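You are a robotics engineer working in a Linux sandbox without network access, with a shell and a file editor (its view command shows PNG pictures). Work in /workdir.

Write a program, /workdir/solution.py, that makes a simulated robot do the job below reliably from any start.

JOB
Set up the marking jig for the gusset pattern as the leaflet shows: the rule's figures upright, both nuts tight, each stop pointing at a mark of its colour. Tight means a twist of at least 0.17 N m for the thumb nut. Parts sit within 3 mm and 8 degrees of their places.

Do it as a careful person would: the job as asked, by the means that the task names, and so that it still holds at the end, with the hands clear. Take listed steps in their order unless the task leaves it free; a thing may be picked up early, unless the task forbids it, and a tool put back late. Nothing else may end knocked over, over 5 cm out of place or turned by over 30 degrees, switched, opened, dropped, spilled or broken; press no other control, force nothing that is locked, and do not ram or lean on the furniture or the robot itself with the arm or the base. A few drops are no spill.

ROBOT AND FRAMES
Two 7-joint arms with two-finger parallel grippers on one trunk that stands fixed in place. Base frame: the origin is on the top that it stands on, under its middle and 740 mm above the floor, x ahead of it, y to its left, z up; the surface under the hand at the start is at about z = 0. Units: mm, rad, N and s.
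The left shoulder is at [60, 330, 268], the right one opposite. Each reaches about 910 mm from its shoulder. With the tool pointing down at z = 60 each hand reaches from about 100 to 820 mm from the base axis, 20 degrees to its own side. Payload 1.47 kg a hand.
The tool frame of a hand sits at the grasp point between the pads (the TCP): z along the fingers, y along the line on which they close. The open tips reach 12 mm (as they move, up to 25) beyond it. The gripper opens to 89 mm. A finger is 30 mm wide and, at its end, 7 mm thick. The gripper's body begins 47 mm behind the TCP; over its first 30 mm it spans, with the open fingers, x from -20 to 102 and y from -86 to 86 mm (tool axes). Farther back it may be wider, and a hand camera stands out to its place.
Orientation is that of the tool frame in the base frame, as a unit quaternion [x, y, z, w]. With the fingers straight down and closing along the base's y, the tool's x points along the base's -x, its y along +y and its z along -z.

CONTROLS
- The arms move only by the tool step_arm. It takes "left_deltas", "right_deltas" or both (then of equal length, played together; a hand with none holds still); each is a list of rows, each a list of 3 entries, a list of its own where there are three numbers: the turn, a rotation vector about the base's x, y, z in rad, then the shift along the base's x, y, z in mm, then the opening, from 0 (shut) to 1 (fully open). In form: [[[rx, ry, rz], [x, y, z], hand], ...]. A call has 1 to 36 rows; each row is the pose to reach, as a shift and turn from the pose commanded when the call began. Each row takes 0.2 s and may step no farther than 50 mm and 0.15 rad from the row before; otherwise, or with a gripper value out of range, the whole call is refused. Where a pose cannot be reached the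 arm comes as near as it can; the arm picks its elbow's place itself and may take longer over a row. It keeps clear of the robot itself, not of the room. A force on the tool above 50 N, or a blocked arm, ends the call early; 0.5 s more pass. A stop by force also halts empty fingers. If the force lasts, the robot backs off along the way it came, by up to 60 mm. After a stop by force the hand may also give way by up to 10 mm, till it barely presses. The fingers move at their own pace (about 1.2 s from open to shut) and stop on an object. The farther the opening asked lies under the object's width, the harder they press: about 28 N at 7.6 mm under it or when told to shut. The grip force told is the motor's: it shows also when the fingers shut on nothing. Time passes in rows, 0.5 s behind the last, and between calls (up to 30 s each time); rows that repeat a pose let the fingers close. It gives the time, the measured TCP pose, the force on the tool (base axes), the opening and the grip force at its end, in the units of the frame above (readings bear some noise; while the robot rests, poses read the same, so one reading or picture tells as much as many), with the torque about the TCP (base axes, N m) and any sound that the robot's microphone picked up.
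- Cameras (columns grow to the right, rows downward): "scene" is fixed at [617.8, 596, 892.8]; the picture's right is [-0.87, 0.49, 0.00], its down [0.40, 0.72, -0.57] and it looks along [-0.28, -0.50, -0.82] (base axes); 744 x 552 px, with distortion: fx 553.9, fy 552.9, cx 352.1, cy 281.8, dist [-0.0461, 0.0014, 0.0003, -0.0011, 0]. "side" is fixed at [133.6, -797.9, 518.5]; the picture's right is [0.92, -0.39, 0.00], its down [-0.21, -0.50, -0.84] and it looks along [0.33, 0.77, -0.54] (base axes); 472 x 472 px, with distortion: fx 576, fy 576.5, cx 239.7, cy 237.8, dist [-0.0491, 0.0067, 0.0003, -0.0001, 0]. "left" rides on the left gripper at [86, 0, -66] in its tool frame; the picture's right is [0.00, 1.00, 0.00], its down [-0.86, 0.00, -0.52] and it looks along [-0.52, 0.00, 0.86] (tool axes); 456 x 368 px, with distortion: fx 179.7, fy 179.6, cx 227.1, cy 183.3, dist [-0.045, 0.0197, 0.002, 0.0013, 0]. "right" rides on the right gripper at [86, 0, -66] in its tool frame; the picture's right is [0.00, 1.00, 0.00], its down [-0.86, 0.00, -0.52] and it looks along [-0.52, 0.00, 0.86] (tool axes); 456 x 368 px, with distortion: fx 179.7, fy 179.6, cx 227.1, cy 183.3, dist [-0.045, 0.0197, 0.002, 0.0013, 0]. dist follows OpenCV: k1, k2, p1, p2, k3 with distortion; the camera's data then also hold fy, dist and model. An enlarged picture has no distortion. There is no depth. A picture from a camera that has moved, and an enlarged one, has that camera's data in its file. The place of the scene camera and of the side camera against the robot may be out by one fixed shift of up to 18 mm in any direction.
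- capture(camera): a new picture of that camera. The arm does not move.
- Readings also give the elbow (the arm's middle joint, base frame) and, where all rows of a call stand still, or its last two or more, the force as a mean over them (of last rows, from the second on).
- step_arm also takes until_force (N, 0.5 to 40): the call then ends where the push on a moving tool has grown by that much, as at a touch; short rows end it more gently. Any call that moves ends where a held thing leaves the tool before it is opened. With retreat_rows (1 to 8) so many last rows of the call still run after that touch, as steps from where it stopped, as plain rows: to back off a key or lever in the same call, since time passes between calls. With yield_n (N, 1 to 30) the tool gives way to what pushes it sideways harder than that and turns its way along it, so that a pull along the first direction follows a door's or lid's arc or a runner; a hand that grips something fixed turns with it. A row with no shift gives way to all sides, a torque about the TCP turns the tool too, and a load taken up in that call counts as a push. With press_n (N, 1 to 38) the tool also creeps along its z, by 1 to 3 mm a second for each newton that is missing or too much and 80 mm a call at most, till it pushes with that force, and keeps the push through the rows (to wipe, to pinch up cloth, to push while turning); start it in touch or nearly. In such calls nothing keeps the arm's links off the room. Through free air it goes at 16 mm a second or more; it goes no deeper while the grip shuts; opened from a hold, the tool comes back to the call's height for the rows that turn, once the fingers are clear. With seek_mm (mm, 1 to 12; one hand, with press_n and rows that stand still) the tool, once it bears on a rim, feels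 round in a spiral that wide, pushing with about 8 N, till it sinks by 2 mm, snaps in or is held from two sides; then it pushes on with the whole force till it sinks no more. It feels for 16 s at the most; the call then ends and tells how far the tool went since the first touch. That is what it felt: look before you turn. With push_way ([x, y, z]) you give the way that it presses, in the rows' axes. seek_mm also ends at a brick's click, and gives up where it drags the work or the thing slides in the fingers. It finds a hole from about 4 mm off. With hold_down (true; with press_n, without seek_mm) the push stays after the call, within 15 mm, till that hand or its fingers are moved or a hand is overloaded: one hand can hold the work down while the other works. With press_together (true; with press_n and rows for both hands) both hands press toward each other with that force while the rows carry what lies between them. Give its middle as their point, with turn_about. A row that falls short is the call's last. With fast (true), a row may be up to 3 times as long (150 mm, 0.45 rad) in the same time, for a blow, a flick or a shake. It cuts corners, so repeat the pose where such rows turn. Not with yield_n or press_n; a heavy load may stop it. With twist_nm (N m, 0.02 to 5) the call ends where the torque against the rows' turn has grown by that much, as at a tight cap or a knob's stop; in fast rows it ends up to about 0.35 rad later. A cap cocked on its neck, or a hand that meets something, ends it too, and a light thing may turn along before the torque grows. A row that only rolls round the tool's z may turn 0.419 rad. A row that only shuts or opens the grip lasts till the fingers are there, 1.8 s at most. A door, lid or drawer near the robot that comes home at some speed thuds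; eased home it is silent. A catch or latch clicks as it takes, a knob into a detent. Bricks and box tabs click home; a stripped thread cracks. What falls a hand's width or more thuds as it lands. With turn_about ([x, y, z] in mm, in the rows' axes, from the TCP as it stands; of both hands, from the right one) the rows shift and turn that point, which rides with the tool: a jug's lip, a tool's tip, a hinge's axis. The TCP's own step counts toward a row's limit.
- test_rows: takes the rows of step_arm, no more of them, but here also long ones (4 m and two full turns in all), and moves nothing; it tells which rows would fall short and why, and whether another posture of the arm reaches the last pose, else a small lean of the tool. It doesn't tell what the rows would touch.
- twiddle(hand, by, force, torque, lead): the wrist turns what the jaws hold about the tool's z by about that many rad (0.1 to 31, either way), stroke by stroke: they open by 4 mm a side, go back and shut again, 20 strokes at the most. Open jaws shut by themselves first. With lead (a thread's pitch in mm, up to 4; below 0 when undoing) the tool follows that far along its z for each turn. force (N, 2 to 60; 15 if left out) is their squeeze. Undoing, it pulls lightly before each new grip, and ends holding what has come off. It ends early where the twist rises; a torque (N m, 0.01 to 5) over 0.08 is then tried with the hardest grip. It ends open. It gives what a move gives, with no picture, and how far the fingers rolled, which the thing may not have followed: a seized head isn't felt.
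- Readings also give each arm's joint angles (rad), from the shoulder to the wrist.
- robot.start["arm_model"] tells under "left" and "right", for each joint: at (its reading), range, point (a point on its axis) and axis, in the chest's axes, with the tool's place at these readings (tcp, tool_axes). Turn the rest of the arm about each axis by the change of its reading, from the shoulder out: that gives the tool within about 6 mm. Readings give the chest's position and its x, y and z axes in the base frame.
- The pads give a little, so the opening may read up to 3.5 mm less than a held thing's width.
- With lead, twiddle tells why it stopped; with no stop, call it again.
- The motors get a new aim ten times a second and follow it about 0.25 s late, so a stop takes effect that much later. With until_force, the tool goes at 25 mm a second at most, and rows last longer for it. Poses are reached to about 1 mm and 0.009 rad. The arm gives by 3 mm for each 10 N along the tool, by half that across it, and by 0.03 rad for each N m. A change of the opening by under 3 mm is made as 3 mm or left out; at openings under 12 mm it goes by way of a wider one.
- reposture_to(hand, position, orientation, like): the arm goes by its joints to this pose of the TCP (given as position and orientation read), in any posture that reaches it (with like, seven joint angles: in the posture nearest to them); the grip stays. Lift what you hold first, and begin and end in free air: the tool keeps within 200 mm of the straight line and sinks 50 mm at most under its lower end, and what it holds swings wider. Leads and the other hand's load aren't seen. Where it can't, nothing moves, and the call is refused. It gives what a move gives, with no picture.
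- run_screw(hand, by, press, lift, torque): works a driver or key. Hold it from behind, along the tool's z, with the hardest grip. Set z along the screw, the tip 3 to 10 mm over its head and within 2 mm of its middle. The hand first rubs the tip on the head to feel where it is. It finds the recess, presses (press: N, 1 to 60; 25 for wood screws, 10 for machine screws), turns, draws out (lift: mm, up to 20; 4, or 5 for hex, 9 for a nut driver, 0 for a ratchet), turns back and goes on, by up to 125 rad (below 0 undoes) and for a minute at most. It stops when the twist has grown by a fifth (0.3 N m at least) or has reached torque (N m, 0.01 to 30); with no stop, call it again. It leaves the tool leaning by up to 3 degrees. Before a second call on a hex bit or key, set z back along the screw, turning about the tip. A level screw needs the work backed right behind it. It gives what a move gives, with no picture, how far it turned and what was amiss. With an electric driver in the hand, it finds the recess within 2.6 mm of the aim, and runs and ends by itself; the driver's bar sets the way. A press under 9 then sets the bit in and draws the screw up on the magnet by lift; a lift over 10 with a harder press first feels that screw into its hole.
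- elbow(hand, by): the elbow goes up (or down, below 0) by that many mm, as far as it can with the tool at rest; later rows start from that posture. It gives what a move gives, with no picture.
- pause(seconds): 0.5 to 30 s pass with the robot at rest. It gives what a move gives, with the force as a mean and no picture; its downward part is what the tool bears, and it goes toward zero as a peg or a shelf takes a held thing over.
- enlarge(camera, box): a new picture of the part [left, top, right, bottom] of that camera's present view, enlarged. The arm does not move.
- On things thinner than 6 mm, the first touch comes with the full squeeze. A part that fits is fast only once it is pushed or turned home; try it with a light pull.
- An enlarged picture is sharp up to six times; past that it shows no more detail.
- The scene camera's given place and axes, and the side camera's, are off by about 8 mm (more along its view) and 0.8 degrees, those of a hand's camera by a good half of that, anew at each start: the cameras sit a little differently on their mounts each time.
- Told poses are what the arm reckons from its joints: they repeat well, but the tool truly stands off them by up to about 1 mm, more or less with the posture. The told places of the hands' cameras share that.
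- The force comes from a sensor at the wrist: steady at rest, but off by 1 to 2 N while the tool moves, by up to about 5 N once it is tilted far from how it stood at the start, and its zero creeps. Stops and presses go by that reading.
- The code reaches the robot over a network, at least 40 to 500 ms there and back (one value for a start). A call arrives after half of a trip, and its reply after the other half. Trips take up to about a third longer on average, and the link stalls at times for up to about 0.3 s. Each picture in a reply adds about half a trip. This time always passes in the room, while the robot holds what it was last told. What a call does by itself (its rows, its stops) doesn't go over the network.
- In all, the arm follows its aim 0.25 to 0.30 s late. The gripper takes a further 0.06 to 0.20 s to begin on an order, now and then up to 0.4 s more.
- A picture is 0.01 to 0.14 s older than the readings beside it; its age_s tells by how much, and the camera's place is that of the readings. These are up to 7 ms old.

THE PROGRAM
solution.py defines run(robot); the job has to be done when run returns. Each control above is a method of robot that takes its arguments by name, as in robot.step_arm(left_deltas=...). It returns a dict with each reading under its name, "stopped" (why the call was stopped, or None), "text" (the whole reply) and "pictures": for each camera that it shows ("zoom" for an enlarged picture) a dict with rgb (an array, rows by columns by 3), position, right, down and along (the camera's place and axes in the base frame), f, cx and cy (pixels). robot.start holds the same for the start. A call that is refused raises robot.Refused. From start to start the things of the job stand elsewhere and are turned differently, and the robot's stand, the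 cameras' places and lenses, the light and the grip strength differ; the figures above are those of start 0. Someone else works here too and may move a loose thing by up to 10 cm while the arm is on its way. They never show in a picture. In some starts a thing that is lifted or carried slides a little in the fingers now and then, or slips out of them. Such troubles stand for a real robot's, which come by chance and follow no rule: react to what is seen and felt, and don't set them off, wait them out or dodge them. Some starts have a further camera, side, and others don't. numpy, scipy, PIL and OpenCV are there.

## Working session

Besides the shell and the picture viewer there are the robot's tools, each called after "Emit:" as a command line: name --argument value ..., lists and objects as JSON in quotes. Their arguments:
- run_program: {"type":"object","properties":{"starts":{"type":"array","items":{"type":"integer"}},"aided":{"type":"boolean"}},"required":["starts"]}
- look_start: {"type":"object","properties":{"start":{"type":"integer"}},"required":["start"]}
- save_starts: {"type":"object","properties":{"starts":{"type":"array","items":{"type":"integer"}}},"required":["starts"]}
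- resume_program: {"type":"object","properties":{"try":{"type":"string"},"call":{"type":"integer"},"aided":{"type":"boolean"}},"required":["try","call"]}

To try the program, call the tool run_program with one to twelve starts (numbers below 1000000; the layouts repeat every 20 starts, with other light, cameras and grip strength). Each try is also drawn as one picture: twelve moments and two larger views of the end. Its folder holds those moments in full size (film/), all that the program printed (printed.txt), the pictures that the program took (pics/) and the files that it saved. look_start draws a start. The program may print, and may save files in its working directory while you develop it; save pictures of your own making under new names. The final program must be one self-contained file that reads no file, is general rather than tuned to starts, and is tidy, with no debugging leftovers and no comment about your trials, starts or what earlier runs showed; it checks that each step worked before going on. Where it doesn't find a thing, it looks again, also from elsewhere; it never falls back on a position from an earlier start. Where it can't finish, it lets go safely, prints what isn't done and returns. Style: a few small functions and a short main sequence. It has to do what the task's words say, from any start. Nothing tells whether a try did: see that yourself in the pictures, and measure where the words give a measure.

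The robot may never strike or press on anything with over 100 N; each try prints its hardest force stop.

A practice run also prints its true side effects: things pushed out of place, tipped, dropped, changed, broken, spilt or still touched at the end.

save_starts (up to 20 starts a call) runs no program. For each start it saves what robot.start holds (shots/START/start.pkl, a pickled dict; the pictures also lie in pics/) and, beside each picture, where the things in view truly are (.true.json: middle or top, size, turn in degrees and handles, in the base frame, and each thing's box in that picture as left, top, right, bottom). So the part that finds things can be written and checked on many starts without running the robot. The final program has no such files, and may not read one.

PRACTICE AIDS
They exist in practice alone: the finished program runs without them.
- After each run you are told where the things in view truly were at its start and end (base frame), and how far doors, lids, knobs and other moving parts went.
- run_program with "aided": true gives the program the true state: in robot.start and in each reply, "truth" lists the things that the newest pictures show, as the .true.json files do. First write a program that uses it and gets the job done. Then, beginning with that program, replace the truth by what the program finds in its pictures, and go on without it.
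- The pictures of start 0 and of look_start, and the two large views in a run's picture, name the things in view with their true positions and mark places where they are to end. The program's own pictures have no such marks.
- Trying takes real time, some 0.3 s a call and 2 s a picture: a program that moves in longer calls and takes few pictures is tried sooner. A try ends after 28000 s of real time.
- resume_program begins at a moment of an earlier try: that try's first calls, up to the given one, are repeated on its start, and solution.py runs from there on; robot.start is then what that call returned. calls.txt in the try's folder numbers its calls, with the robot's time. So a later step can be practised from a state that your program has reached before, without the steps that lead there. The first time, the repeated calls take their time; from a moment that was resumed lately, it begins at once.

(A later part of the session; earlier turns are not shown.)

Emit:
run_program --starts '[40,41,42,43,44,47,50,51,53,54,55,59]' --aided true

```text
start 40: the program ran to its end; ended at 1470 s after 719 calls; force stops 0; side effects: none; picture: runs/026_start40/film.png
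truly, at the start (base frame, mm): marking jig middle [400.0, 20.0, 18.0], turned -90.0 degrees; gusset pattern middle [425.0, 448.0, 22.0], turned -9.0 degrees; inch rule middle [414.0, 371.0, 23.0], turned -9.0 degrees; end fence middle [385.0, 315.0, 24.0], turned -99.0 degrees; short pencil middle [296.0, 328.0, 61.0], turned -99.0 degrees; try square middle [253.0, -263.0, 17.0], turned -127.0 degrees; brass weight middle [250.0, -348.0, 25.0], turned -103.0 degrees; brass weight middle [347.0, -285.0, 25.0], turned -66.0 degrees; red notch stop middle [413.0, -289.0, 25.0], turned -93.0 degrees; yellow notch stop middle [519.0, -257.0, 23.0], turned -72.0 degrees; red notch stop middle [514.0, -400.0, 21.0], turned 177.0 degrees; blue notch stop middle [416.0, -239.0, 25.0], turned -93.0 degrees; red notch stop middle [489.0, -293.0, 25.0], turned -93.0 degrees; yellow notch stop middle [441.0, -369.0, 15.0], turned 145.0 degrees; blue notch stop middle [524.0, -343.0, 23.0], turned 143.0 degrees; thumb nut middle [474.0, 301.0, 20.0], turned -99.0 degrees
truly, at the end (base frame, mm): marking jig middle [400.0, 20.0, 18.0], turned -90.0 degrees; gusset pattern middle [377.0, 20.0, 21.0], turned -90.0 degrees; inch rule middle [423.0, 21.0, 22.0], turned -90.0 degrees; end fence middle [360.0, 185.0, 23.0], turned 90.0 degrees; short pencil middle [355.0, -151.0, 60.0], turned -111.0 degrees; try square middle [379.0, -17.0, 32.0], turned -89.0 degrees; brass weight middle [373.0, -89.0, 40.0], turned 2.0 degrees; brass weight middle [373.0, 105.0, 40.0], turned 171.0 degrees; red notch stop middle [447.0, 147.0, 24.0], turned -90.0 degrees; yellow notch stop middle [447.0, 122.0, 24.0], turned -90.0 degrees; red notch stop middle [448.0, -5.0, 24.0], turned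 -90.0 degrees; blue notch stop middle [447.0, 21.0, 24.0], turned -90.0 degrees; red notch stop middle [447.0, 71.0, 24.0], turned -90.0 degrees; yellow notch stop middle [448.0, -56.0, 24.0], turned -90.0 degrees; blue notch stop middle [448.0, -106.0, 24.0], turned -90.0 degrees; thumb nut middle [423.0, -148.0, 30.0], turned 175.0 degrees
The jig is set up.

start 41: the program ran to its end; ended at 1639 s after 735 calls; force stops 0; side effects: none; picture: runs/026_start41/film.png
truly, at the start (base frame, mm): marking jig middle [336.0, 23.0, 18.0], turned 24.0 degrees; gusset pattern middle [408.0, 445.0, 22.0], turned -5.0 degrees; inch rule middle [402.0, 367.0, 23.0], turned -5.0 degrees; end fence middle [378.0, 309.0, 24.0], turned -95.0 degrees; short pencil middle [288.0, 316.0, 61.0], turned -95.0 degrees; try square middle [239.0, -220.0, 17.0], turned -123.0 degrees; brass weight middle [212.0, -345.0, 25.0], turned -108.0 degrees; brass weight middle [321.0, -311.0, 25.0], turned -49.0 degrees; red notch stop middle [383.0, -304.0, 25.0], turned -108.0 degrees; yellow notch stop middle [545.0, -202.0, 16.0], turned 175.0 degrees; red notch stop middle [425.0, -422.0, 25.0], turned -108.0 degrees; blue notch stop middle [442.0, -251.0, 23.0], turned -23.0 degrees; red notch stop middle [601.0, -336.0, 8.0], turned -66.0 degrees; yellow notch stop middle [394.0, -390.0, 23.0], turned -34.0 degrees; blue notch stop middle [440.0, -375.0, 25.0], turned -108.0 degrees; thumb nut middle [482.0, 298.0, 15.0], turned 41.0 degrees
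truly, at the end (base frame, mm): marking jig middle [336.0, 24.0, 18.0], turned 23.0 degrees; gusset pattern middle [345.0, 2.0, 21.0], turned 24.0 degrees; inch rule middle [328.0, 44.0, 22.0], turned 23.0 degrees; end fence middle [200.0, -79.0, 23.0], turned -157.0 degrees; short pencil middle [511.0, 51.0, 60.0], turned -76.0 degrees; try square middle [379.0, 20.0, 32.0], turned 24.0 degrees; brass weight middle [268.0, -36.0, 40.0], turned -98.0 degrees; brass weight middle [446.0, 43.0, 40.0], turned 127.0 degrees; red notch stop middle [270.0, 47.0, 24.0], turned 23.0 degrees; yellow notch stop middle [387.0, 98.0, 24.0], turned 23.0 degrees; red notch stop middle [200.0, 17.0, 24.0], turned 23.0 degrees; blue notch stop middle [317.0, 68.0, 24.0], turned 23.0 degrees; red notch stop middle [341.0, 77.0, 24.0], turned 23.0 degrees; yellow notch stop middle [224.0, 27.0, 24.0], turned 23.0 degrees; blue notch stop middle [433.0, 118.0, 24.0], turned 24.0 degrees; thumb nut middle [173.0, -22.0, 30.0], turned -21.0 degrees
The jig is set up.

start 42: the program ran to its end; ended at 2104 s after 1150 calls; force stops 0; side effects: none; picture: runs/026_start42/film.png
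truly, at the start (base frame, mm): marking jig middle [332.0, 148.0, 18.0], turned 155.0 degrees; gusset pattern middle [364.0, 541.0, 22.0], turned -9.0 degrees; inch rule middle [352.0, 464.0, 23.0], turned -9.0 degrees; end fence middle [275.0, 395.0, 21.0], turned 81.0 degrees; short pencil middle [234.0, 422.0, 61.0], turned -99.0 degrees; try square middle [226.0, -222.0, 17.0], turned -81.0 degrees; brass weight middle [236.0, -322.0, 25.0], turned -81.0 degrees; brass weight middle [316.0, -269.0, 25.0], turned 74.0 degrees; red notch stop middle [326.0, -213.0, 23.0], turned -74.0 degrees; yellow notch stop middle [437.0, -89.0, 16.0], turned -148.0 degrees; red notch stop middle [445.0, -318.0, 23.0], turned 54.0 degrees; blue notch stop middle [362.0, -160.0, 25.0], turned -81.0 degrees; red notch stop middle [546.0, -150.0, 16.0], turned 104.0 degrees; yellow notch stop middle [378.0, -259.0, 25.0], turned -81.0 degrees; blue notch stop middle [453.0, -247.0, 25.0], turned -81.0 degrees; thumb nut middle [383.0, 355.0, 12.0], turned 171.0 degrees
truly, at the end (base frame, mm): marking jig middle [332.0, 148.0, 18.0], turned 155.0 degrees; gusset pattern middle [342.0, 168.0, 21.0], turned 155.0 degrees; inch rule middle [322.0, 127.0, 22.0], turned 155.0 degrees; end fence middle [498.0, 114.0, 23.0], turned 155.0 degrees; short pencil middle [196.0, 262.0, 60.0], turned -44.0 degrees; try square middle [306.0, 183.0, 32.0], turned 155.0 degrees; brass weight middle [422.0, 136.0, 40.0], turned -73.0 degrees; brass weight middle [246.0, 218.0, 40.0], turned 37.0 degrees; red notch stop middle [426.0, 51.0, 24.0], turned 155.0 degrees; yellow notch stop middle [242.0, 138.0, 24.0], turned 155.0 degrees; red notch stop middle [289.0, 116.0, 24.0], turned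 154.0 degrees; blue notch stop middle [312.0, 105.0, 24.0], turned 155.0 degrees; red notch stop middle [357.0, 83.0, 24.0], turned 155.0 degrees; yellow notch stop middle [404.0, 62.0, 24.0], turned 155.0 degrees; blue notch stop middle [197.0, 159.0, 24.0], turned 154.0 degrees; thumb nut middle [170.0, 199.0, 30.0], turned 6.0 degrees
Trying again: the nut did not come up.
Looking again: the yellow stop could not be fitted.
The jig is set up.

start 43: the program ran to its end; ended at 2223 s after 1223 calls; force stops 0; side effects: none; picture: runs/026_start43/film.png
truly, at the start (base frame, mm): marking jig middle [363.0, 258.0, 18.0], turned 3.0 degrees; gusset pattern middle [336.0, 600.0, 22.0], turned 0.0 degrees; inch rule middle [336.0, 522.0, 23.0], turned 0.0 degrees; end fence middle [316.0, 462.0, 24.0], turned -90.0 degrees; short pencil middle [226.0, 462.0, 61.0], turned -90.0 degrees; try square middle [248.0, -90.0, 17.0], turned 0.0 degrees; brass weight middle [418.0, -167.0, 25.0], turned 116.0 degrees; brass weight middle [325.0, -176.0, 25.0], turned 9.0 degrees; red notch stop middle [337.0, -51.0, 23.0], turned 180.0 degrees; yellow notch stop middle [429.0, 12.0, 23.0], turned -162.0 degrees; red notch stop middle [529.0, -209.0, 8.0], turned 6.0 degrees; blue notch stop middle [349.0, -16.0, 15.0], turned 4.0 degrees; red notch stop middle [424.0, -35.0, 15.0], turned -15.0 degrees; yellow notch stop middle [402.0, -109.0, 25.0], turned -80.0 degrees; blue notch stop middle [564.0, -78.0, 8.0], turned 67.0 degrees; thumb nut middle [406.0, 462.0, 20.0], turned -90.0 degrees
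truly, at the end (base frame, mm): marking jig middle [363.0, 258.0, 18.0], turned 3.0 degrees; gusset pattern middle [364.0, 235.0, 21.0], turned 3.0 degrees; inch rule middle [361.0, 281.0, 22.0], turned 3.0 degrees; end fence middle [200.0, 211.0, 23.0], turned -177.0 degrees; short pencil middle [536.0, 221.0, 60.0], turned 171.0 degrees; try square middle [403.0, 240.0, 32.0], turned 3.0 degrees; brass weight middle [279.0, 227.0, 40.0], turned -73.0 degrees; brass weight middle [471.0, 236.0, 40.0], turned 47.0 degrees; red notch stop middle [234.0, 300.0, 24.0], turned 3.0 degrees; yellow notch stop middle [259.0, 301.0, 24.0], turned 2.0 degrees; red notch stop middle [310.0, 304.0, 24.0], turned 3.0 degrees; blue notch stop middle [361.0, 306.0, 24.0], turned 2.0 degrees; red notch stop middle [386.0, 306.0, 24.0], turned 3.0 degrees; yellow notch stop middle [436.0, 309.0, 24.0], turned 3.0 degrees; blue notch stop middle [488.0, 311.0, 24.0], turned 3.0 degrees; thumb nut middle [194.0, 274.0, 30.0], turned -41.0 degrees
Trying again: the fingers don't get around the red stop.
Trying again: the fingers don't get around the red stop.
The jig is set up.

start 44: the program ran to its end; ended at 1770 s after 972 calls; force stops 0; side effects: none; picture: runs/026_start44/film.png
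truly, at the start (base frame, mm): marking jig middle [316.0, 20.0, 18.0], turned -96.0 degrees; gusset pattern middle [332.0, 435.0, 22.0], turned 5.0 degrees; inch rule middle [339.0, 357.0, 23.0], turned 5.0 degrees; end fence middle [267.0, 291.0, 18.0], turned 172.0 degrees; short pencil middle [235.0, 287.0, 61.0], turned -85.0 degrees; try square middle [220.0, -309.0, 17.0], turned -146.0 degrees; brass weight middle [275.0, -422.0, 25.0], turned 52.0 degrees; brass weight middle [378.0, -401.0, 25.0], turned -107.0 degrees; red notch stop middle [323.0, -305.0, 23.0], turned -102.0 degrees; yellow notch stop middle [445.0, -234.0, 25.0], turned -81.0 degrees; red notch stop middle [442.0, -443.0, 16.0], turned 73.0 degrees; blue notch stop middle [370.0, -246.0, 25.0], turned -81.0 degrees; red notch stop middle [486.0, -297.0, 23.0], turned -80.0 degrees; yellow notch stop middle [443.0, -359.0, 23.0], turned 143.0 degrees; blue notch stop middle [547.0, -367.0, 16.0], turned 139.0 degrees; thumb nut middle [414.0, 304.0, 20.0], turned -85.0 degrees
truly, at the end (base frame, mm): marking jig middle [314.0, 20.0, 18.0], turned -96.0 degrees; gusset pattern middle [291.0, 23.0, 21.0], turned -96.0 degrees; inch rule middle [337.0, 18.0, 22.0], turned -96.0 degrees; end fence middle [292.0, 188.0, 23.0], turned 84.0 degrees; short pencil middle [251.0, -146.0, 60.0], turned -44.0 degrees; try square middle [291.0, -16.0, 32.0], turned -96.0 degrees; brass weight middle [275.0, -84.0, 40.0], turned 85.0 degrees; brass weight middle [296.0, 107.0, 40.0], turned -99.0 degrees; red notch stop middle [367.0, 66.0, 24.0], turned -96.0 degrees; yellow notch stop middle [353.0, -60.0, 24.0], turned -96.0 degrees; red notch stop middle [359.0, -10.0, 24.0], turned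 -96.0 degrees; blue notch stop middle [348.0, -111.0, 24.0], turned -96.0 degrees; red notch stop middle [375.0, 141.0, 24.0], turned -96.0 degrees; yellow notch stop middle [372.0, 116.0, 24.0], turned -96.0 degrees; blue notch stop middle [361.0, 15.0, 24.0], turned -96.0 degrees; thumb nut middle [355.0, 185.0, 30.0], turned -30.0 degrees
Trying again: the red stop has slid too far in the fingers.
The jig is set up.

start 47: the program ran to its end; ended at 4294 s after 1896 calls; force stops 0; side effects: none; picture: runs/026_start47/film.png
truly, at the start (base frame, mm): marking jig middle [329.0, -157.0, 18.0], turned 169.0 degrees; gusset pattern middle [283.0, 193.0, 22.0], turned 18.0 degrees; inch rule middle [307.0, 119.0, 23.0], turned 18.0 degrees; end fence middle [307.0, 55.0, 24.0], turned -72.0 degrees; short pencil middle [221.0, 27.0, 61.0], turned -72.0 degrees; try square middle [273.0, -485.0, 17.0], turned -137.0 degrees; brass weight middle [433.0, -573.0, 25.0], turned -50.0 degrees; brass weight middle [266.0, -597.0, 25.0], turned -25.0 degrees; red notch stop middle [408.0, -475.0, 25.0], turned -83.0 degrees; yellow notch stop middle [478.0, -341.0, 16.0], turned 113.0 degrees; red notch stop middle [533.0, -572.0, 23.0], turned 147.0 degrees; blue notch stop middle [402.0, -425.0, 25.0], turned -83.0 degrees; red notch stop middle [577.0, -500.0, 8.0], turned -165.0 degrees; yellow notch stop middle [414.0, -524.0, 25.0], turned -83.0 degrees; blue notch stop middle [489.0, -516.0, 25.0], turned -83.0 degrees; thumb nut middle [407.0, 76.0, 15.0], turned 122.0 degrees
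truly, at the end (base frame, mm): marking jig middle [329.0, -157.0, 18.0], turned 169.0 degrees; gusset pattern middle [283.0, 193.0, 22.0], turned 18.0 degrees; inch rule middle [324.0, -180.0, 22.0], turned 169.0 degrees; end fence middle [307.0, 55.0, 24.0], turned -72.0 degrees; short pencil middle [221.0, 28.0, 61.0], turned -72.0 degrees; try square middle [273.0, -485.0, 17.0], turned -137.0 degrees; brass weight middle [385.0, -322.0, 18.0], turned 176.0 degrees; brass weight middle [346.0, -20.0, 18.0], turned 150.0 degrees; red notch stop middle [525.0, 319.0, 16.0], turned 0.0 degrees; yellow notch stop middle [478.0, -341.0, 16.0], turned 113.0 degrees; red notch stop middle [533.0, -571.0, 23.0], turned 147.0 degrees; blue notch stop middle [402.0, -425.0, 25.0], turned -83.0 degrees; red notch stop middle [577.0, -500.0, 8.0], turned -165.0 degrees; yellow notch stop middle [384.0, -661.0, 16.0], turned 150.0 degrees; blue notch stop middle [445.0, -298.0, 16.0], turned 0.0 degrees; thumb nut middle [387.0, -82.0, 12.0], turned 86.0 degrees
Looking again: the left hand has no free way.
Trying again: the right hand was stopped on its way.
Looking again: the nut could not be fitted.
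Trying again: the nut does not lie as expected.
Looking again: the nut could not be fitted.
Trying again: the weight does not lie as expected.
Looking again: the nut could not be fitted.
Trying again: the nut does not lie as expected.
Looking again: the nut could not be fitted.
Trying again: the weight did not come up.
Trying again: the weight did not come up.
Not done: the nut could not be fitted. Still to be fitted: pattern, pencil, fence, try square, weight, red stop, yellow stop, blue stop, nut.

start 50: the program ran to its end; ended at 1887 s after 860 calls; force stops 0; side effects: none; picture: runs/026_start50/film.png
truly, at the start (base frame, mm): marking jig middle [277.0, 141.0, 18.0], turned 166.0 degrees; gusset pattern middle [351.0, 637.0, 22.0], turned -1.0 degrees; inch rule middle [350.0, 559.0, 23.0], turned -1.0 degrees; end fence middle [180.0, 504.0, 21.0], turned -136.0 degrees; short pencil middle [239.0, 500.0, 61.0], turned -91.0 degrees; try square middle [216.0, -99.0, 17.0], turned -91.0 degrees; brass weight middle [204.0, -181.0, 25.0], turned -60.0 degrees; brass weight middle [364.0, -210.0, 25.0], turned -166.0 degrees; red notch stop middle [279.0, -87.0, 23.0], turned -42.0 degrees; yellow notch stop middle [465.0, -56.0, 23.0], turned -112.0 degrees; red notch stop middle [435.0, -213.0, 25.0], turned -91.0 degrees; blue notch stop middle [397.0, -36.0, 20.0], turned 131.0 degrees; red notch stop middle [412.0, -107.0, 23.0], turned 124.0 degrees; yellow notch stop middle [360.0, -162.0, 25.0], turned -91.0 degrees; blue notch stop middle [507.0, -135.0, 16.0], turned 139.0 degrees; thumb nut middle [418.0, 480.0, 14.0], turned -116.0 degrees
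truly, at the end (base frame, mm): marking jig middle [277.0, 141.0, 18.0], turned 166.0 degrees; gusset pattern middle [283.0, 163.0, 21.0], turned 166.0 degrees; inch rule middle [272.0, 119.0, 22.0], turned 166.0 degrees; end fence middle [446.0, 140.0, 23.0], turned -14.0 degrees; short pencil middle [122.0, 227.0, 60.0], turned -15.0 degrees; try square middle [245.0, 171.0, 32.0], turned 166.0 degrees; brass weight middle [179.0, 194.0, 40.0], turned -73.0 degrees; brass weight middle [367.0, 146.0, 40.0], turned 92.0 degrees; red notch stop middle [241.0, 101.0, 24.0], turned 165.0 degrees; yellow notch stop middle [191.0, 114.0, 24.0], turned 166.0 degrees; red notch stop middle [388.0, 64.0, 24.0], turned 166.0 degrees; blue notch stop middle [266.0, 95.0, 24.0], turned 166.0 degrees; red notch stop middle [315.0, 82.0, 24.0], turned 166.0 degrees; yellow notch stop middle [364.0, 70.0, 24.0], turned 166.0 degrees; blue notch stop middle [143.0, 126.0, 24.0], turned 166.0 degrees; thumb nut middle [109.0, 160.0, 30.0], turned -119.0 degrees
Trying again: the pencil does not lie as expected.
The jig is set up.

start 51: the program ran to its end; ended at 2706 s after 1367 calls; force stops 0; side effects: none; picture: runs/026_start51/film.png
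truly, at the start (base frame, mm): marking jig middle [267.0, 89.0, 18.0], turned 41.0 degrees; gusset pattern middle [352.0, 501.0, 22.0], turned -13.0 degrees; inch rule middle [334.0, 425.0, 23.0], turned -13.0 degrees; end fence middle [301.0, 371.0, 24.0], turned -103.0 degrees; short pencil middle [213.0, 392.0, 61.0], turned -103.0 degrees; try square middle [260.0, -218.0, 17.0], turned -123.0 degrees; brass weight middle [248.0, -334.0, 25.0], turned 68.0 degrees; brass weight middle [346.0, -355.0, 25.0], turned -153.0 degrees; red notch stop middle [328.0, -271.0, 23.0], turned -88.0 degrees; yellow notch stop middle [545.0, -173.0, 8.0], turned 88.0 degrees; red notch stop middle [426.0, -370.0, 23.0], turned 91.0 degrees; blue notch stop middle [414.0, -202.0, 23.0], turned 179.0 degrees; red notch stop middle [530.0, -246.0, 16.0], turned -93.0 degrees; yellow notch stop middle [374.0, -306.0, 25.0], turned -95.0 degrees; blue notch stop middle [409.0, -316.0, 15.0], turned -34.0 degrees; thumb nut middle [389.0, 351.0, 20.0], turned -103.0 degrees
truly, at the end (base frame, mm): marking jig middle [266.0, 90.0, 18.0], turned 41.0 degrees; gusset pattern middle [281.0, 72.0, 21.0], turned 41.0 degrees; inch rule middle [251.0, 106.0, 22.0], turned 41.0 degrees; end fence middle [168.0, -49.0, 23.0], turned 41.0 degrees; short pencil middle [426.0, 169.0, 60.0], turned -64.0 degrees; try square middle [308.0, 99.0, 32.0], turned 41.0 degrees; brass weight middle [219.0, 12.0, 40.0], turned 51.0 degrees; brass weight middle [366.0, 140.0, 40.0], turned -160.0 degrees; red notch stop middle [197.0, 92.0, 24.0], turned 41.0 degrees; yellow notch stop middle [293.0, 176.0, 24.0], turned 41.0 degrees; red notch stop middle [140.0, 42.0, 24.0], turned 41.0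 degrees; blue notch stop middle [235.0, 125.0, 24.0], turned 41.0 degrees; red notch stop middle [254.0, 142.0, 24.0], turned 40.0 degrees; yellow notch stop middle [158.0, 58.0, 24.0], turned 41.0 degrees; blue notch stop middle [331.0, 209.0, 24.0], turned 41.0 degrees; thumb nut middle [125.0, -4.0, 30.0], turned -137.0 degrees
Trying again: the right hand was stopped on its way.
Looking again: the red stop could not be fitted.
The jig is set up.

start 53: the program ran to its end; ended at 1880 s after 891 calls; force stops 0; side effects: none; picture: runs/026_start53/film.png
truly, at the start (base frame, mm): marking jig middle [300.0, 170.0, 18.0], turned -90.0 degrees; gusset pattern middle [221.0, 577.0, 22.0], turned 2.0 degrees; inch rule middle [223.0, 499.0, 23.0], turned 2.0 degrees; end fence middle [205.0, 438.0, 24.0], turned -88.0 degrees; short pencil middle [115.0, 436.0, 61.0], turned -88.0 degrees; try square middle [155.0, -127.0, 17.0], turned -87.0 degrees; brass weight middle [239.0, -107.0, 25.0], turned 3.0 degrees; brass weight middle [227.0, -191.0, 25.0], turned 160.0 degrees; red notch stop middle [336.0, -138.0, 22.0], turned 99.0 degrees; yellow notch stop middle [393.0, -53.0, 23.0], turned -63.0 degrees; red notch stop middle [421.0, -229.0, 27.0], turned -51.0 degrees; blue notch stop middle [342.0, -80.0, 15.0], turned -2.0 degrees; red notch stop middle [408.0, -133.0, 23.0], turned 174.0 degrees; yellow notch stop middle [303.0, -180.0, 25.0], turned -87.0 degrees; blue notch stop middle [378.0, -176.0, 25.0], turned -87.0 degrees; thumb nut middle [294.0, 441.0, 20.0], turned -88.0 degrees
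truly, at the end (base frame, mm): marking jig middle [300.0, 170.0, 18.0], turned -90.0 degrees; gusset pattern middle [278.0, 170.0, 21.0], turned -90.0 degrees; inch rule middle [323.0, 170.0, 22.0], turned -90.0 degrees; end fence middle [260.0, 334.0, 23.0], turned -90.0 degrees; short pencil middle [255.0, -2.0, 60.0], turned -116.0 degrees; try square middle [281.0, 132.0, 32.0], turned -90.0 degrees; brass weight middle [274.0, 256.0, 40.0], turned -32.0 degrees; brass weight middle [274.0, 61.0, 40.0], turned -140.0 degrees; red notch stop middle [348.0, 144.0, 24.0], turned -90.0 degrees; yellow notch stop middle [348.0, 272.0, 24.0], turned -90.0 degrees; red notch stop middle [347.0, 297.0, 24.0], turned -90.0 degrees; blue notch stop middle [347.0, 43.0, 24.0], turned -90.0 degrees; red notch stop middle [348.0, 221.0, 24.0], turned -89.0 degrees; yellow notch stop middle [348.0, 93.0, 24.0], turned -90.0 degrees; blue notch stop middle [348.0, 170.0, 24.0], turned -90.0 degrees; thumb nut middle [323.0, 2.0, 30.0], turned -173.0 degrees
Looking again: the left hand has no free way.
The jig is set up.

start 54: the program ran to its end; ended at 1652 s after 853 calls; force stops 0; side effects: none; picture: runs/026_start54/film.png
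truly, at the start (base frame, mm): marking jig middle [334.0, 176.0, 18.0], turned 175.0 degrees; gusset pattern middle [376.0, 564.0, 22.0], turned 2.0 degrees; inch rule middle [378.0, 486.0, 23.0], turned 2.0 degrees; end fence middle [350.0, 389.0, 20.0], turned 46.0 degrees; short pencil middle [270.0, 424.0, 61.0], turned -88.0 degrees; try square middle [271.0, -135.0, 17.0], turned 95.0 degrees; brass weight middle [297.0, -237.0, 25.0], turned 103.0 degrees; brass weight middle [368.0, -119.0, 25.0], turned -103.0 degrees; red notch stop middle [422.0, -136.0, 25.0], turned -92.0 degrees; yellow notch stop middle [504.0, -68.0, 25.0], turned 35.0 degrees; red notch stop middle [509.0, -282.0, 13.0], turned 70.0 degrees; blue notch stop middle [422.0, -39.0, 16.0], turned -11.0 degrees; red notch stop middle [531.0, -136.0, 23.0], turned 22.0 degrees; yellow notch stop middle [420.0, -186.0, 25.0], turned -92.0 degrees; blue notch stop middle [496.0, -188.0, 25.0], turned -92.0 degrees; thumb nut middle [445.0, 406.0, 16.0], turned -69.0 degrees
truly, at the end (base frame, mm): marking jig middle [334.0, 176.0, 18.0], turned 175.0 degrees; gusset pattern middle [336.0, 199.0, 21.0], turned 176.0 degrees; inch rule middle [332.0, 152.0, 22.0], turned 175.0 degrees; end fence middle [501.0, 203.0, 23.0], turned -5.0 degrees; short pencil middle [166.0, 235.0, 60.0], turned -43.0 degrees; try square middle [298.0, 198.0, 32.0], turned 176.0 degrees; brass weight middle [228.0, 212.0, 40.0], turned -133.0 degrees; brass weight middle [421.0, 195.0, 40.0], turned -138.0 degrees; red notch stop middle [457.0, 118.0, 24.0], turned 174.0 degrees; yellow notch stop middle [254.0, 135.0, 24.0], turned 175.0 degrees; red notch stop middle [305.0, 131.0, 24.0], turned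 175.0 degrees; blue notch stop middle [203.0, 139.0, 24.0], turned 175.0 degrees; red notch stop middle [381.0, 124.0, 24.0], turned 175.0 degrees; yellow notch stop middle [432.0, 121.0, 24.0], turned 176.0 degrees; blue notch stop middle [330.0, 129.0, 24.0], turned 175.0 degrees; thumb nut middle [165.0, 167.0, 30.0], turned 18.0 degrees
Trying again: the try square did not come up.
The jig is set up.

start 55: the program ran to its end; ended at 1414 s after 605 calls; force stops 0; side effects: none; picture: runs/026_start55/film.png
truly, at the start (base frame, mm): marking jig middle [350.0, 70.0, 18.0], turned -90.0 degrees; gusset pattern middle [339.0, 492.0, 22.0], turned -14.0 degrees; inch rule middle [320.0, 417.0, 23.0], turned -14.0 degrees; end fence middle [253.0, 393.0, 21.0], turned 84.0 degrees; short pencil middle [198.0, 385.0, 61.0], turned -104.0 degrees; try square middle [193.0, -261.0, 17.0], turned -85.0 degrees; brass weight middle [255.0, -375.0, 25.0], turned 157.0 degrees; brass weight middle [280.0, -245.0, 25.0], turned 119.0 degrees; red notch stop middle [338.0, -258.0, 25.0], turned -85.0 degrees; yellow notch stop middle [479.0, -132.0, 16.0], turned 158.0 degrees; red notch stop middle [460.0, -360.0, 23.0], turned 121.0 degrees; blue notch stop middle [334.0, -208.0, 25.0], turned -85.0 degrees; red notch stop middle [448.0, -226.0, 23.0], turned 5.0 degrees; yellow notch stop middle [296.0, -303.0, 23.0], turned 172.0 degrees; blue notch stop middle [418.0, -301.0, 25.0], turned -85.0 degrees; thumb nut middle [373.0, 341.0, 20.0], turned -104.0 degrees
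truly, at the end (base frame, mm): marking jig middle [350.0, 70.0, 18.0], turned -90.0 degrees; gusset pattern middle [339.0, 492.0, 22.0], turned -14.0 degrees; inch rule middle [373.0, 70.0, 22.0], turned -90.0 degrees; end fence middle [252.0, 397.0, 18.0], turned 87.0 degrees; short pencil middle [95.0, 412.0, 4.0], turned 25.0 degrees; try square middle [193.0, -261.0, 17.0], turned -85.0 degrees; brass weight middle [255.0, -375.0, 25.0], turned 157.0 degrees; brass weight middle [280.0, -245.0, 25.0], turned 119.0 degrees; red notch stop middle [338.0, -258.0, 25.0], turned -85.0 degrees; yellow notch stop middle [479.0, -132.0, 16.0], turned 158.0 degrees; red notch stop middle [460.0, -360.0, 23.0], turned 121.0 degrees; blue notch stop middle [334.0, -208.0, 25.0], turned -85.0 degrees; red notch stop middle [448.0, -226.0, 23.0], turned 5.0 degrees; yellow notch stop middle [296.0, -303.0, 23.0], turned 172.0 degrees; blue notch stop middle [418.0, -301.0, 25.0], turned -85.0 degrees; thumb nut middle [373.0, -98.0, 30.0], turned 19.0 degrees
Trying again: the pencil has slid too far in the fingers.
Looking again: the left hand finds no place to look from.
Looking again: the left hand has no free way.
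Looking again: the left hand has no free way.
Not done: the left hand has no free way. Still to be fitted: pattern, pencil, fence, try square, weight, red stop, yellow stop, blue stop.

start 59: the program ran to its end; ended at 1444 s after 759 calls; force stops 0; side effects: none; picture: runs/026_start59/film.png
truly, at the start (base frame, mm): marking jig middle [362.0, 119.0, 18.0], turned 54.0 degrees; gusset pattern middle [323.0, 541.0, 22.0], turned 13.0 degrees; inch rule middle [340.0, 465.0, 23.0], turned 13.0 degrees; end fence middle [209.0, 370.0, 22.0], turned 18.0 degrees; short pencil middle [246.0, 382.0, 61.0], turned -77.0 degrees; try square middle [196.0, -165.0, 17.0], turned -105.0 degrees; brass weight middle [207.0, -276.0, 25.0], turned 62.0 degrees; brass weight middle [370.0, -309.0, 25.0], turned 1.0 degrees; red notch stop middle [284.0, -190.0, 23.0], turned -77.0 degrees; yellow notch stop middle [435.0, -170.0, 25.0], turned -95.0 degrees; red notch stop middle [534.0, -279.0, 16.0], turned 55.0 degrees; blue notch stop middle [359.0, -163.0, 25.0], turned -95.0 degrees; red notch stop middle [431.0, -220.0, 25.0], turned -95.0 degrees; yellow notch stop middle [294.0, -254.0, 23.0], turned 88.0 degrees; blue notch stop middle [539.0, -225.0, 16.0], turned -137.0 degrees; thumb nut middle [398.0, 394.0, 16.0], turned -71.0 degrees
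truly, at the end (base frame, mm): marking jig middle [362.0, 119.0, 18.0], turned 54.0 degrees; gusset pattern middle [381.0, 106.0, 21.0], turned 54.0 degrees; inch rule middle [343.0, 132.0, 22.0], turned 54.0 degrees; end fence middle [296.0, -38.0, 23.0], turned 54.0 degrees; short pencil middle [500.0, 231.0, 60.0], turned -154.0 degrees; try square middle [401.0, 137.0, 32.0], turned 54.0 degrees; brass weight middle [334.0, 35.0, 40.0], turned 43.0 degrees; brass weight middle [448.0, 189.0, 40.0], turned -5.0 degrees; red notch stop middle [249.0, 45.0, 24.0], turned 54.0 degrees; yellow notch stop middle [264.0, 66.0, 24.0], turned 54.0 degrees; red notch stop middle [339.0, 168.0, 24.0], turned 54.0 degrees; blue notch stop middle [324.0, 148.0, 24.0], turned 54.0 degrees; red notch stop middle [294.0, 106.0, 24.0], turned 53.0 degrees; yellow notch stop middle [369.0, 208.0, 24.0], turned 54.0 degrees; blue notch stop middle [398.0, 249.0, 24.0], turned 54.0 degrees; thumb nut middle [443.0, 268.0, 30.0], turned 161.0 degrees
The jig is set up.
```

```bash
cd /workdir; cp -r src /tmp/src_026; cat /tmp/g.sh; grep -E "TROUBLE|LEG|PLACED|STROKES|PLAY|searched" runs/026_start47/dev.txt | cut -c1-230 | head -70
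```

```text
#!/bin/bash
# g.sh RUN START FROM TO  -> condensed dev.txt between call numbers
awk -v a=$3 -v b=$4 '{n=substr($0,2,4)+0; if(n>=a&&n<=b)print}' /workdir/runs/$1_start$2/dev.txt | sed -E 's/stop step_arm (left|right) stopped in row ([0-9]+) \((left|right) hand\): the force on the tool changed by as much as was asked; the commanded pose now ?l?i? ?/touch r\2 /; s/ +/ /g; s/\[ /[/g; s/ttilt/tt/; s/\| no truth near//' | cut -c1-${5:-190}
[  14     12] TROUBLE in go the left hand has no free way
[ 134    186] searched; missing [] leaflet [ 569.  -199.9    0. ] yaw1.0 up0.0 trays ['[301.  136.5   0. ] yaw18.1 up0.0', '[ 3.775e+02 -5.031e+02  1.000e-01] yaw6.5 up0.0']
[ 142    234] LEG rule left from [307.1 118.7  20.8] yaw18.1 up0.0 w30.0/41 gc0.0 lean0>0 str 0.5 0.1 tight 0.3 0.8 SEAT [ 325. -179.   20.] yaw168.9 up0.0 0.2s
[ 161    277] PLACED rule off 2.1
[ 169    290] LEG nut right from [404.9  77.6   8. ] yaw133.6 up11.7 w24.0/35 gc0.3 lean12>0 str 0.1 0.1 tight 0.3 0.0 SEAT [ 490.  -211.3   29.4] yaw-116.1 up0.0 0.9s
[ 180    314]    PLAY failed right [237.1  82.7] q[ 0.17  0.37  0.56  2.06 -0.07  0.82  1.07]
[ 180    314] TROUBLE in go the right hand was stopped on its way
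[ 249    445] searched; missing [] leaflet [ 569.  -199.9    0. ] yaw1.0 up0.0 trays ['[301.  136.5   0. ] yaw18.1 up0.0', '[ 3.775e+02 -5.031e+02  1.000e-01] yaw6.5 up0.0']
[ 257    482] LEG weight right from [ 432.3 -572.5    6.9] yaw-106.4 up0.0 w19.2/30 gc-0.0 lean10>10 str 0.1 0.1 tight 0.3 0.0 REST [ 384. -320.    0.] yaw120.0 up0.0 25.6s
[ 278    521] LEG yellow stop right from [ 417.8 -523.9   21. ] yaw-84.0 up0.0 w15.6/27 gc0.1 lean0>0 str 0.0 0.0 tight 0.3 0.0 REST [ 381.7 -663.9   12. ] yaw150.0 up0.0 25.5s
[ 299    584] LEG blue stop right from [ 493.3 -515.3   20.9] yaw-84.0 up0.0 w15.6/27 gc0.1 lean0>0 str 0.0 0.0 tight 0.3 0.0 REST [ 444.  -295.5   12. ] yaw0.0 up0.0 24.6s
[ 324    649] LEG red stop right from [ 412.1 -474.3   21.3] yaw-84.0 up0.0 w15.6/27 gc0.1 lean0>0 str 0.0 0.0 tight 0.3 0.0 REST [364.  -15.5  12. ] yaw0.0 up0.0 23.7s
[ 345    709] LEG red stop right from [363.6 -14.5  11.9] yaw-0.1 up0.4 w15.6/27 gc-0.0 lean0>0 str 0.0 0.0 tight 0.3 0.0 REST [444.  -35.5  12. ] yaw0.0 up0.0 22.2s
[ 368    765] LEG red stop right from [443.9 -34.6  11.9] yaw-0.2 up0.1 w15.6/27 gc-0.0 lean0>0 str 0.0 0.0 tight 0.3 0.0 REST [344.  -15.5  12. ] yaw0.0 up0.0 23.2s
[ 393    825] LEG red stop right from [343.8 -14.3  11.9] yaw-0.2 up0.2 w15.6/27 gc-0.0 lean0>0 str 0.0 0.0 tight 0.3 0.0 REST [424.  -15.5  12. ] yaw0.0 up0.0 22.4s
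[ 414    882] TROUBLE in put_in_place the nut could not be fitted
[ 510   1026] searched; missing [] leaflet [ 569.  -199.9    0. ] yaw1.0 up0.0 trays ['[3.012e+02 1.367e+02 1.000e-01] yaw18.1 up0.0', '[ 3.773e+02 -5.029e+02  2.000e-01] yaw6.6 up0.1']
[ 512   1026] LEG weight right from [ 264.7 -596.9    6.2] yaw123.9 up0.0 w19.2/30 gc-0.0 lean0>0 str 0.1 0.0 tight 0.3 0.0 REST [344. -20.   0.] yaw150.0 up0.0 34.0s
[ 537   1101] LEG nut right from [ 268.3 -596.3    4.9] yaw178.4 up45.8 w24.0/30 gc1.9 lean26>20 str 0.0 0.1 tight 1.4 0.0 REST [ 304. -660.    0.] yaw180.0 up0.0 11.9s
[ 540   1118] TROUBLE in take the nut does not lie as expected
[ 586   1200] searched; missing [] leaflet [ 569.  -199.9    0. ] yaw1.0 up0.0 trays ['[3.012e+02 1.367e+02 1.000e-01] yaw18.1 up0.0', '[ 3.773e+02 -5.029e+02  2.000e-01] yaw6.6 up0.1']
[ 594   1212] LEG nut right from [447.6 102.   13.3] yaw-178.5 up0.0 w24.0/35 gc-0.0 lean0>0 str 0.1 0.1 tight 0.3 0.0 SEAT [ 489.2 -212.2   28.8] yaw168.9 up0.0 0.8s
[ 615   1251] PLACED nut off 0.8
[ 616   1251] STROKES right 2.62
[ 677   1508] LEG weight right from [ 3.447e+02 -2.160e+01 -2.000e-01] yaw178.0 up0.4 w19.2/30 gc-0.0 lean0>0 str 0.0 0.0 tight 0.3 0.0 REST [484. -40.   0.] yaw150.0 up0.0 28.9s
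[ 698   1572] LEG red stop right from [424.7 -14.   12.2] yaw-0.9 up0.0 w15.6/27 gc-0.0 lean0>0 str 0.0 0.0 tight 0.3 0.0 REST [344.  -15.5  12. ] yaw0.0 up0.0 25.1s
[ 719   1633] LEG red stop right from [343.2 -13.6  11.8] yaw-0.4 up0.2 w15.6/27 gc-0.0 lean0>0 str 0.0 0.0 tight 0.4 0.0 REST [404.  -15.5  12. ] yaw0.0 up0.0 26.1s
[ 740   1692] LEG red stop right from [404.8 -14.9  12. ] yaw-0.3 up0.1 w15.6/27 gc-0.0 lean0>0 str 0.0 0.0 tight 0.3 0.0 REST [324.  -15.5  12. ] yaw0.0 up0.0 27.1s
[ 769   1792] LEG red stop left from [324.4 -14.   11.9] yaw-0.2 up0.1 w15.6/27 gc-0.0 lean0>0 str 0.1 0.1 tight 0.3 0.0 REST [524.  324.5  12. ] yaw0.0 up0.0 24.4s
[ 790   1829] LEG weight left from [ 4.853e+02 -4.110e+01 -4.000e-01] yaw148.0 up0.3 w19.2/30 gc-0.0 lean0>0 str 0.0 0.0 tight 0.3 0.0 REST [364. -20.   0.] yaw60.0 up0.0 25.2s
[ 811   1890] LEG weight left from [ 3.641e+02 -2.200e+01 -2.000e-01] yaw134.9 up0.6 w19.2/30 gc-0.0 lean1>0 str 0.0 0.0 tight 0.3 0.0 REST [444.   0.   0.] yaw60.0 up0.0 23.5s
[ 834   1951] LEG weight left from [ 4.434e+02 -1.300e+00 -3.000e-01] yaw75.0 up0.5 w19.2/30 gc-0.0 lean0>0 str 0.0 0.0 tight 0.3 0.0 REST [364. -20.   0.] yaw60.0 up0.0 19.6s
[ 853   2004] TROUBLE in put_in_place the nut could not be fitted
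[ 965   2219] searched; missing [] leaflet [ 569.  -199.9    0. ] yaw1.0 up0.0 trays ['[3.012e+02 1.366e+02 1.000e-01] yaw18.1 up0.0', '[ 3.773e+02 -5.026e+02  3.000e-01] yaw6.5 up0.1']
[ 967   2219] LEG weight left from [363.5 -22.1  -0.8] yaw-163.2 up0.0 w19.2/30 gc-0.0 lean0>0 str 0.0 0.0 tight 0.3 0.0 REST [444.   0.   0.] yaw60.0 up0.0 20.5s
[ 972   2252] TROUBLE in take the weight does not lie as expected
[1042   2379] searched; missing [] leaflet [ 569.  -199.9    0. ] yaw1.0 up0.0 trays ['[3.012e+02 1.366e+02 1.000e-01] yaw18.1 up0.0', '[ 3.773e+02 -5.026e+02  3.000e-01] yaw6.5 up0.1']
[1044   2379] LEG weight right from [457.4 -12.8  -0.6] yaw-128.5 up0.0 w19.2/30 gc-0.0 lean0>0 str 0.0 0.0 tight 0.3 0.0 REST [344. -20.   0.] yaw150.0 up0.0 19.8s
[1065   2436] LEG weight right from [ 3.449e+02 -2.030e+01 -3.000e-01] yaw-148.0 up0.3 w19.2/30 gc-0.0 lean0>0 str 0.0 0.0 tight 0.3 0.0 REST [424.   0.   0.] yaw150.0 up0.0 19.4s
[1088   2492] LEG weight right from [ 4.25e+02 -1.70e+00 -4.00e-01] yaw180.0 up0.4 w19.2/30 gc-0.0 lean0>0 str 0.0 0.0 tight 0.3 0.0 REST [344. -20.   0.] yaw150.0 up0.0 21.2s
[1109   2547] LEG weight right from [ 3.447e+02 -2.100e+01 -3.000e-01] yaw-62.0 up0.4 w19.2/30 gc-0.0 lean0>0 str 0.0 0.0 tight 0.3 0.0 REST [424.   0.   0.] yaw150.0 up0.0 19.3s
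[1130   2606] LEG weight right from [ 4.25e+02 -9.00e-01 -4.00e-01] yaw180.0 up0.4 w19.2/30 gc-0.0 lean0>0 str 0.0 0.0 tight 0.3 0.0 REST [344. -20.   0.] yaw150.0 up0.0 19.7s
[1155   2662] LEG weight right from [346.2 -21.5  -0.6] yaw-122.0 up0.4 w19.2/30 gc-0.0 lean0>0 str 0.0 0.0 tight 0.3 0.0 REST [424.   0.   0.] yaw150.0 up0.0 19.7s
[1178   2719] LEG weight right from [ 4.254e+02 -1.200e+00 -4.000e-01] yaw-135.0 up0.5 w19.2/30 gc-0.0 lean0>0 str 0.0 0.0 tight 0.3 0.0 REST [344. -20.   0.] yaw150.0 up0.0 20.0s
[1197   2775] TROUBLE in put_in_place the nut could not be fitted
[1342   3012] searched; missing [] leaflet [ 569.  -199.9    0. ] yaw1.0 up0.0 trays ['[3.010e+02 1.367e+02 2.000e-01] yaw18.2 up0.0', '[ 3.774e+02 -5.027e+02  4.000e-01] yaw6.5 up0.2']
[1344   3012] LEG weight right from [346.4 -19.8  -0.6] yaw-139.3 up0.0 w19.2/30 gc-0.0 lean0>0 str 0.0 0.0 tight 0.3 0.0 REST [444. -20.   0.] yaw150.0 up0.0 21.0s
[1373   3095] LEG nut left from [334.1 -20.8  -2. ] yaw6.1 up12.8 w24.0/35 gc0.5 lean13>0 str 0.4 0.1 tight 0.3 0.0 SEAT [ 159.2 -146.8   28.7] yaw18.9 up0.0 0.8s
[1376   3105] TROUBLE in take the nut does not lie as expected
[1433   3202] searched; missing [] leaflet [ 569.  -199.9    0. ] yaw1.0 up0.0 trays ['[3.010e+02 1.367e+02 2.000e-01] yaw18.2 up0.0', '[ 3.774e+02 -5.027e+02  4.000e-01] yaw6.5 up0.2']
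[1435   3202] LEG weight right from [ 4.454e+02 -2.120e+01 -4.000e-01] yaw150.0 up0.5 w19.2/30 gc-0.0 lean0>0 str 0.0 0.0 tight 0.3 0.0 REST [364. -20.   0.] yaw150.0 up0.0 19.5s
[1458   3269] LEG weight right from [365.4 -21.   -0.4] yaw-90.0 up0.5 w19.2/30 gc-0.0 lean0>0 str 0.0 0.0 tight 0.3 0.0 REST [304. -20.   0.] yaw150.0 up0.0 20.0s
[1479   3327] LEG weight right from [ 3.05e+02 -1.98e+01 -2.00e-01] yaw178.0 up0.5 w19.2/30 gc-0.0 lean0>0 str 0.0 0.0 tight 0.3 0.0 REST [404.   0.   0.] yaw150.0 up0.0 19.9s
[1502   3383] LEG weight right from [ 4.049e+02 -2.100e+00 -4.000e-01] yaw-180.0 up1.2 w19.2/30 gc-0.0 lean1>0 str 0.0 0.0 tight 0.3 0.0 REST [324. -20.   0.] yaw150.0 up0.0 19.1s
[1523   3436] LEG weight right from [ 3.25e+02 -2.11e+01 -3.00e-01] yaw150.0 up0.3 w19.2/30 gc-0.0 lean0>0 str 0.0 0.0 tight 0.3 0.0 REST [404.   0.   0.] yaw150.0 up0.0 20.8s
[1544   3489] LEG weight right from [405.7  -1.3  -0.5] yaw150.0 up0.5 w19.2/30 gc-0.0 lean1>0 str 0.0 0.0 tight 0.3 0.0 REST [324. -20.   0.] yaw150.0 up0.0 21.3s
[1568   3548] TROUBLE in put_in_place the nut could not be fitted
[1703   3776] searched; missing [] leaflet [ 569.  -199.9    0. ] yaw1.0 up0.0 trays ['[3.013e+02 1.365e+02 3.000e-01] yaw18.1 up0.0', '[ 3.771e+02 -5.012e+02  4.000e-01] yaw6.5 up0.2']
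[1705   3776] LEG weight right from [326.3 -21.4  -0.8] yaw-125.2 up0.0 w19.2/30 gc-0.0 lean0>0 str 0.0 0.0 tight 0.3 0.0 REST [404.   0.   0.] yaw150.0 up0.0 20.8s
[1714   3822] TROUBLE in take the weight did not come up
[1729   3846] searched; missing [] leaflet [ 569.  -199.9    0. ] yaw1.0 up0.0 trays ['[3.013e+02 1.365e+02 3.000e-01] yaw18.1 up0.0', '[ 3.771e+02 -5.012e+02  4.000e-01] yaw6.5 up0.2']
[1731   3846] LEG weight right from [324.8 -21.3  -1. ] yaw161.3 up0.0 w19.2/30 gc-0.0 lean0>0 str 0.0 0.0 tight 0.3 0.0 REST [404.   0.   0.] yaw150.0 up0.0 19.1s
[1754   3912] LEG weight right from [406.1  -1.4  -0.5] yaw-180.0 up0.4 w19.2/30 gc-0.0 lean0>0 str 0.0 0.0 tight 0.3 0.0 REST [324. -20.   0.] yaw150.0 up0.0 20.6s
[1777   3968] LEG weight right from [ 3.257e+02 -2.110e+01 -3.000e-01] yaw165.0 up0.4 w19.2/30 gc-0.0 lean0>0 str 0.0 0.0 tight 0.3 0.0 REST [404.   0.   0.] yaw150.0 up0.0 21.1s
[1798   4022] LEG weight right from [ 4.047e+02 -6.000e-01 -2.000e-01] yaw-75.0 up0.4 w19.2/30 gc-0.0 lean0>0 str 0.0 0.0 tight 0.3 0.0 REST [324. -20.   0.] yaw150.0 up0.0 21.4s
[1821   4084] LEG weight right from [ 3.249e+02 -2.180e+01 -2.000e-01] yaw-60.0 up1.3 w19.2/30 gc-0.0 lean1>0 str 0.0 0.0 tight 0.3 0.0 REST [404.   0.   0.] yaw150.0 up0.0 21.6s
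[1842   4145] LEG weight right from [ 4.053e+02 -3.000e-01 -3.000e-01] yaw-137.0 up0.5 w19.2/30 gc-0.0 lean1>0 str 0.0 0.0 tight 0.3 0.0 REST [324. -20.   0.] yaw150.0 up0.0 22.3s
[1851   4187] TROUBLE in take the weight did not come up
[1866   4211] searched; missing [] leaflet [ 569.  -199.9    0. ] yaw1.0 up0.0 trays ['[3.013e+02 1.365e+02 3.000e-01] yaw18.1 up0.0', '[ 3.771e+02 -5.012e+02  4.000e-01] yaw6.5 up0.2']
[1868   4211] LEG weight right from [409.3  -4.9  -0.9] yaw155.6 up0.0 w19.2/30 gc-0.0 lean0>0 str 0.0 0.0 tight 0.3 0.0 REST [344. -20.   0.] yaw150.0 up0.0 23.2s
```

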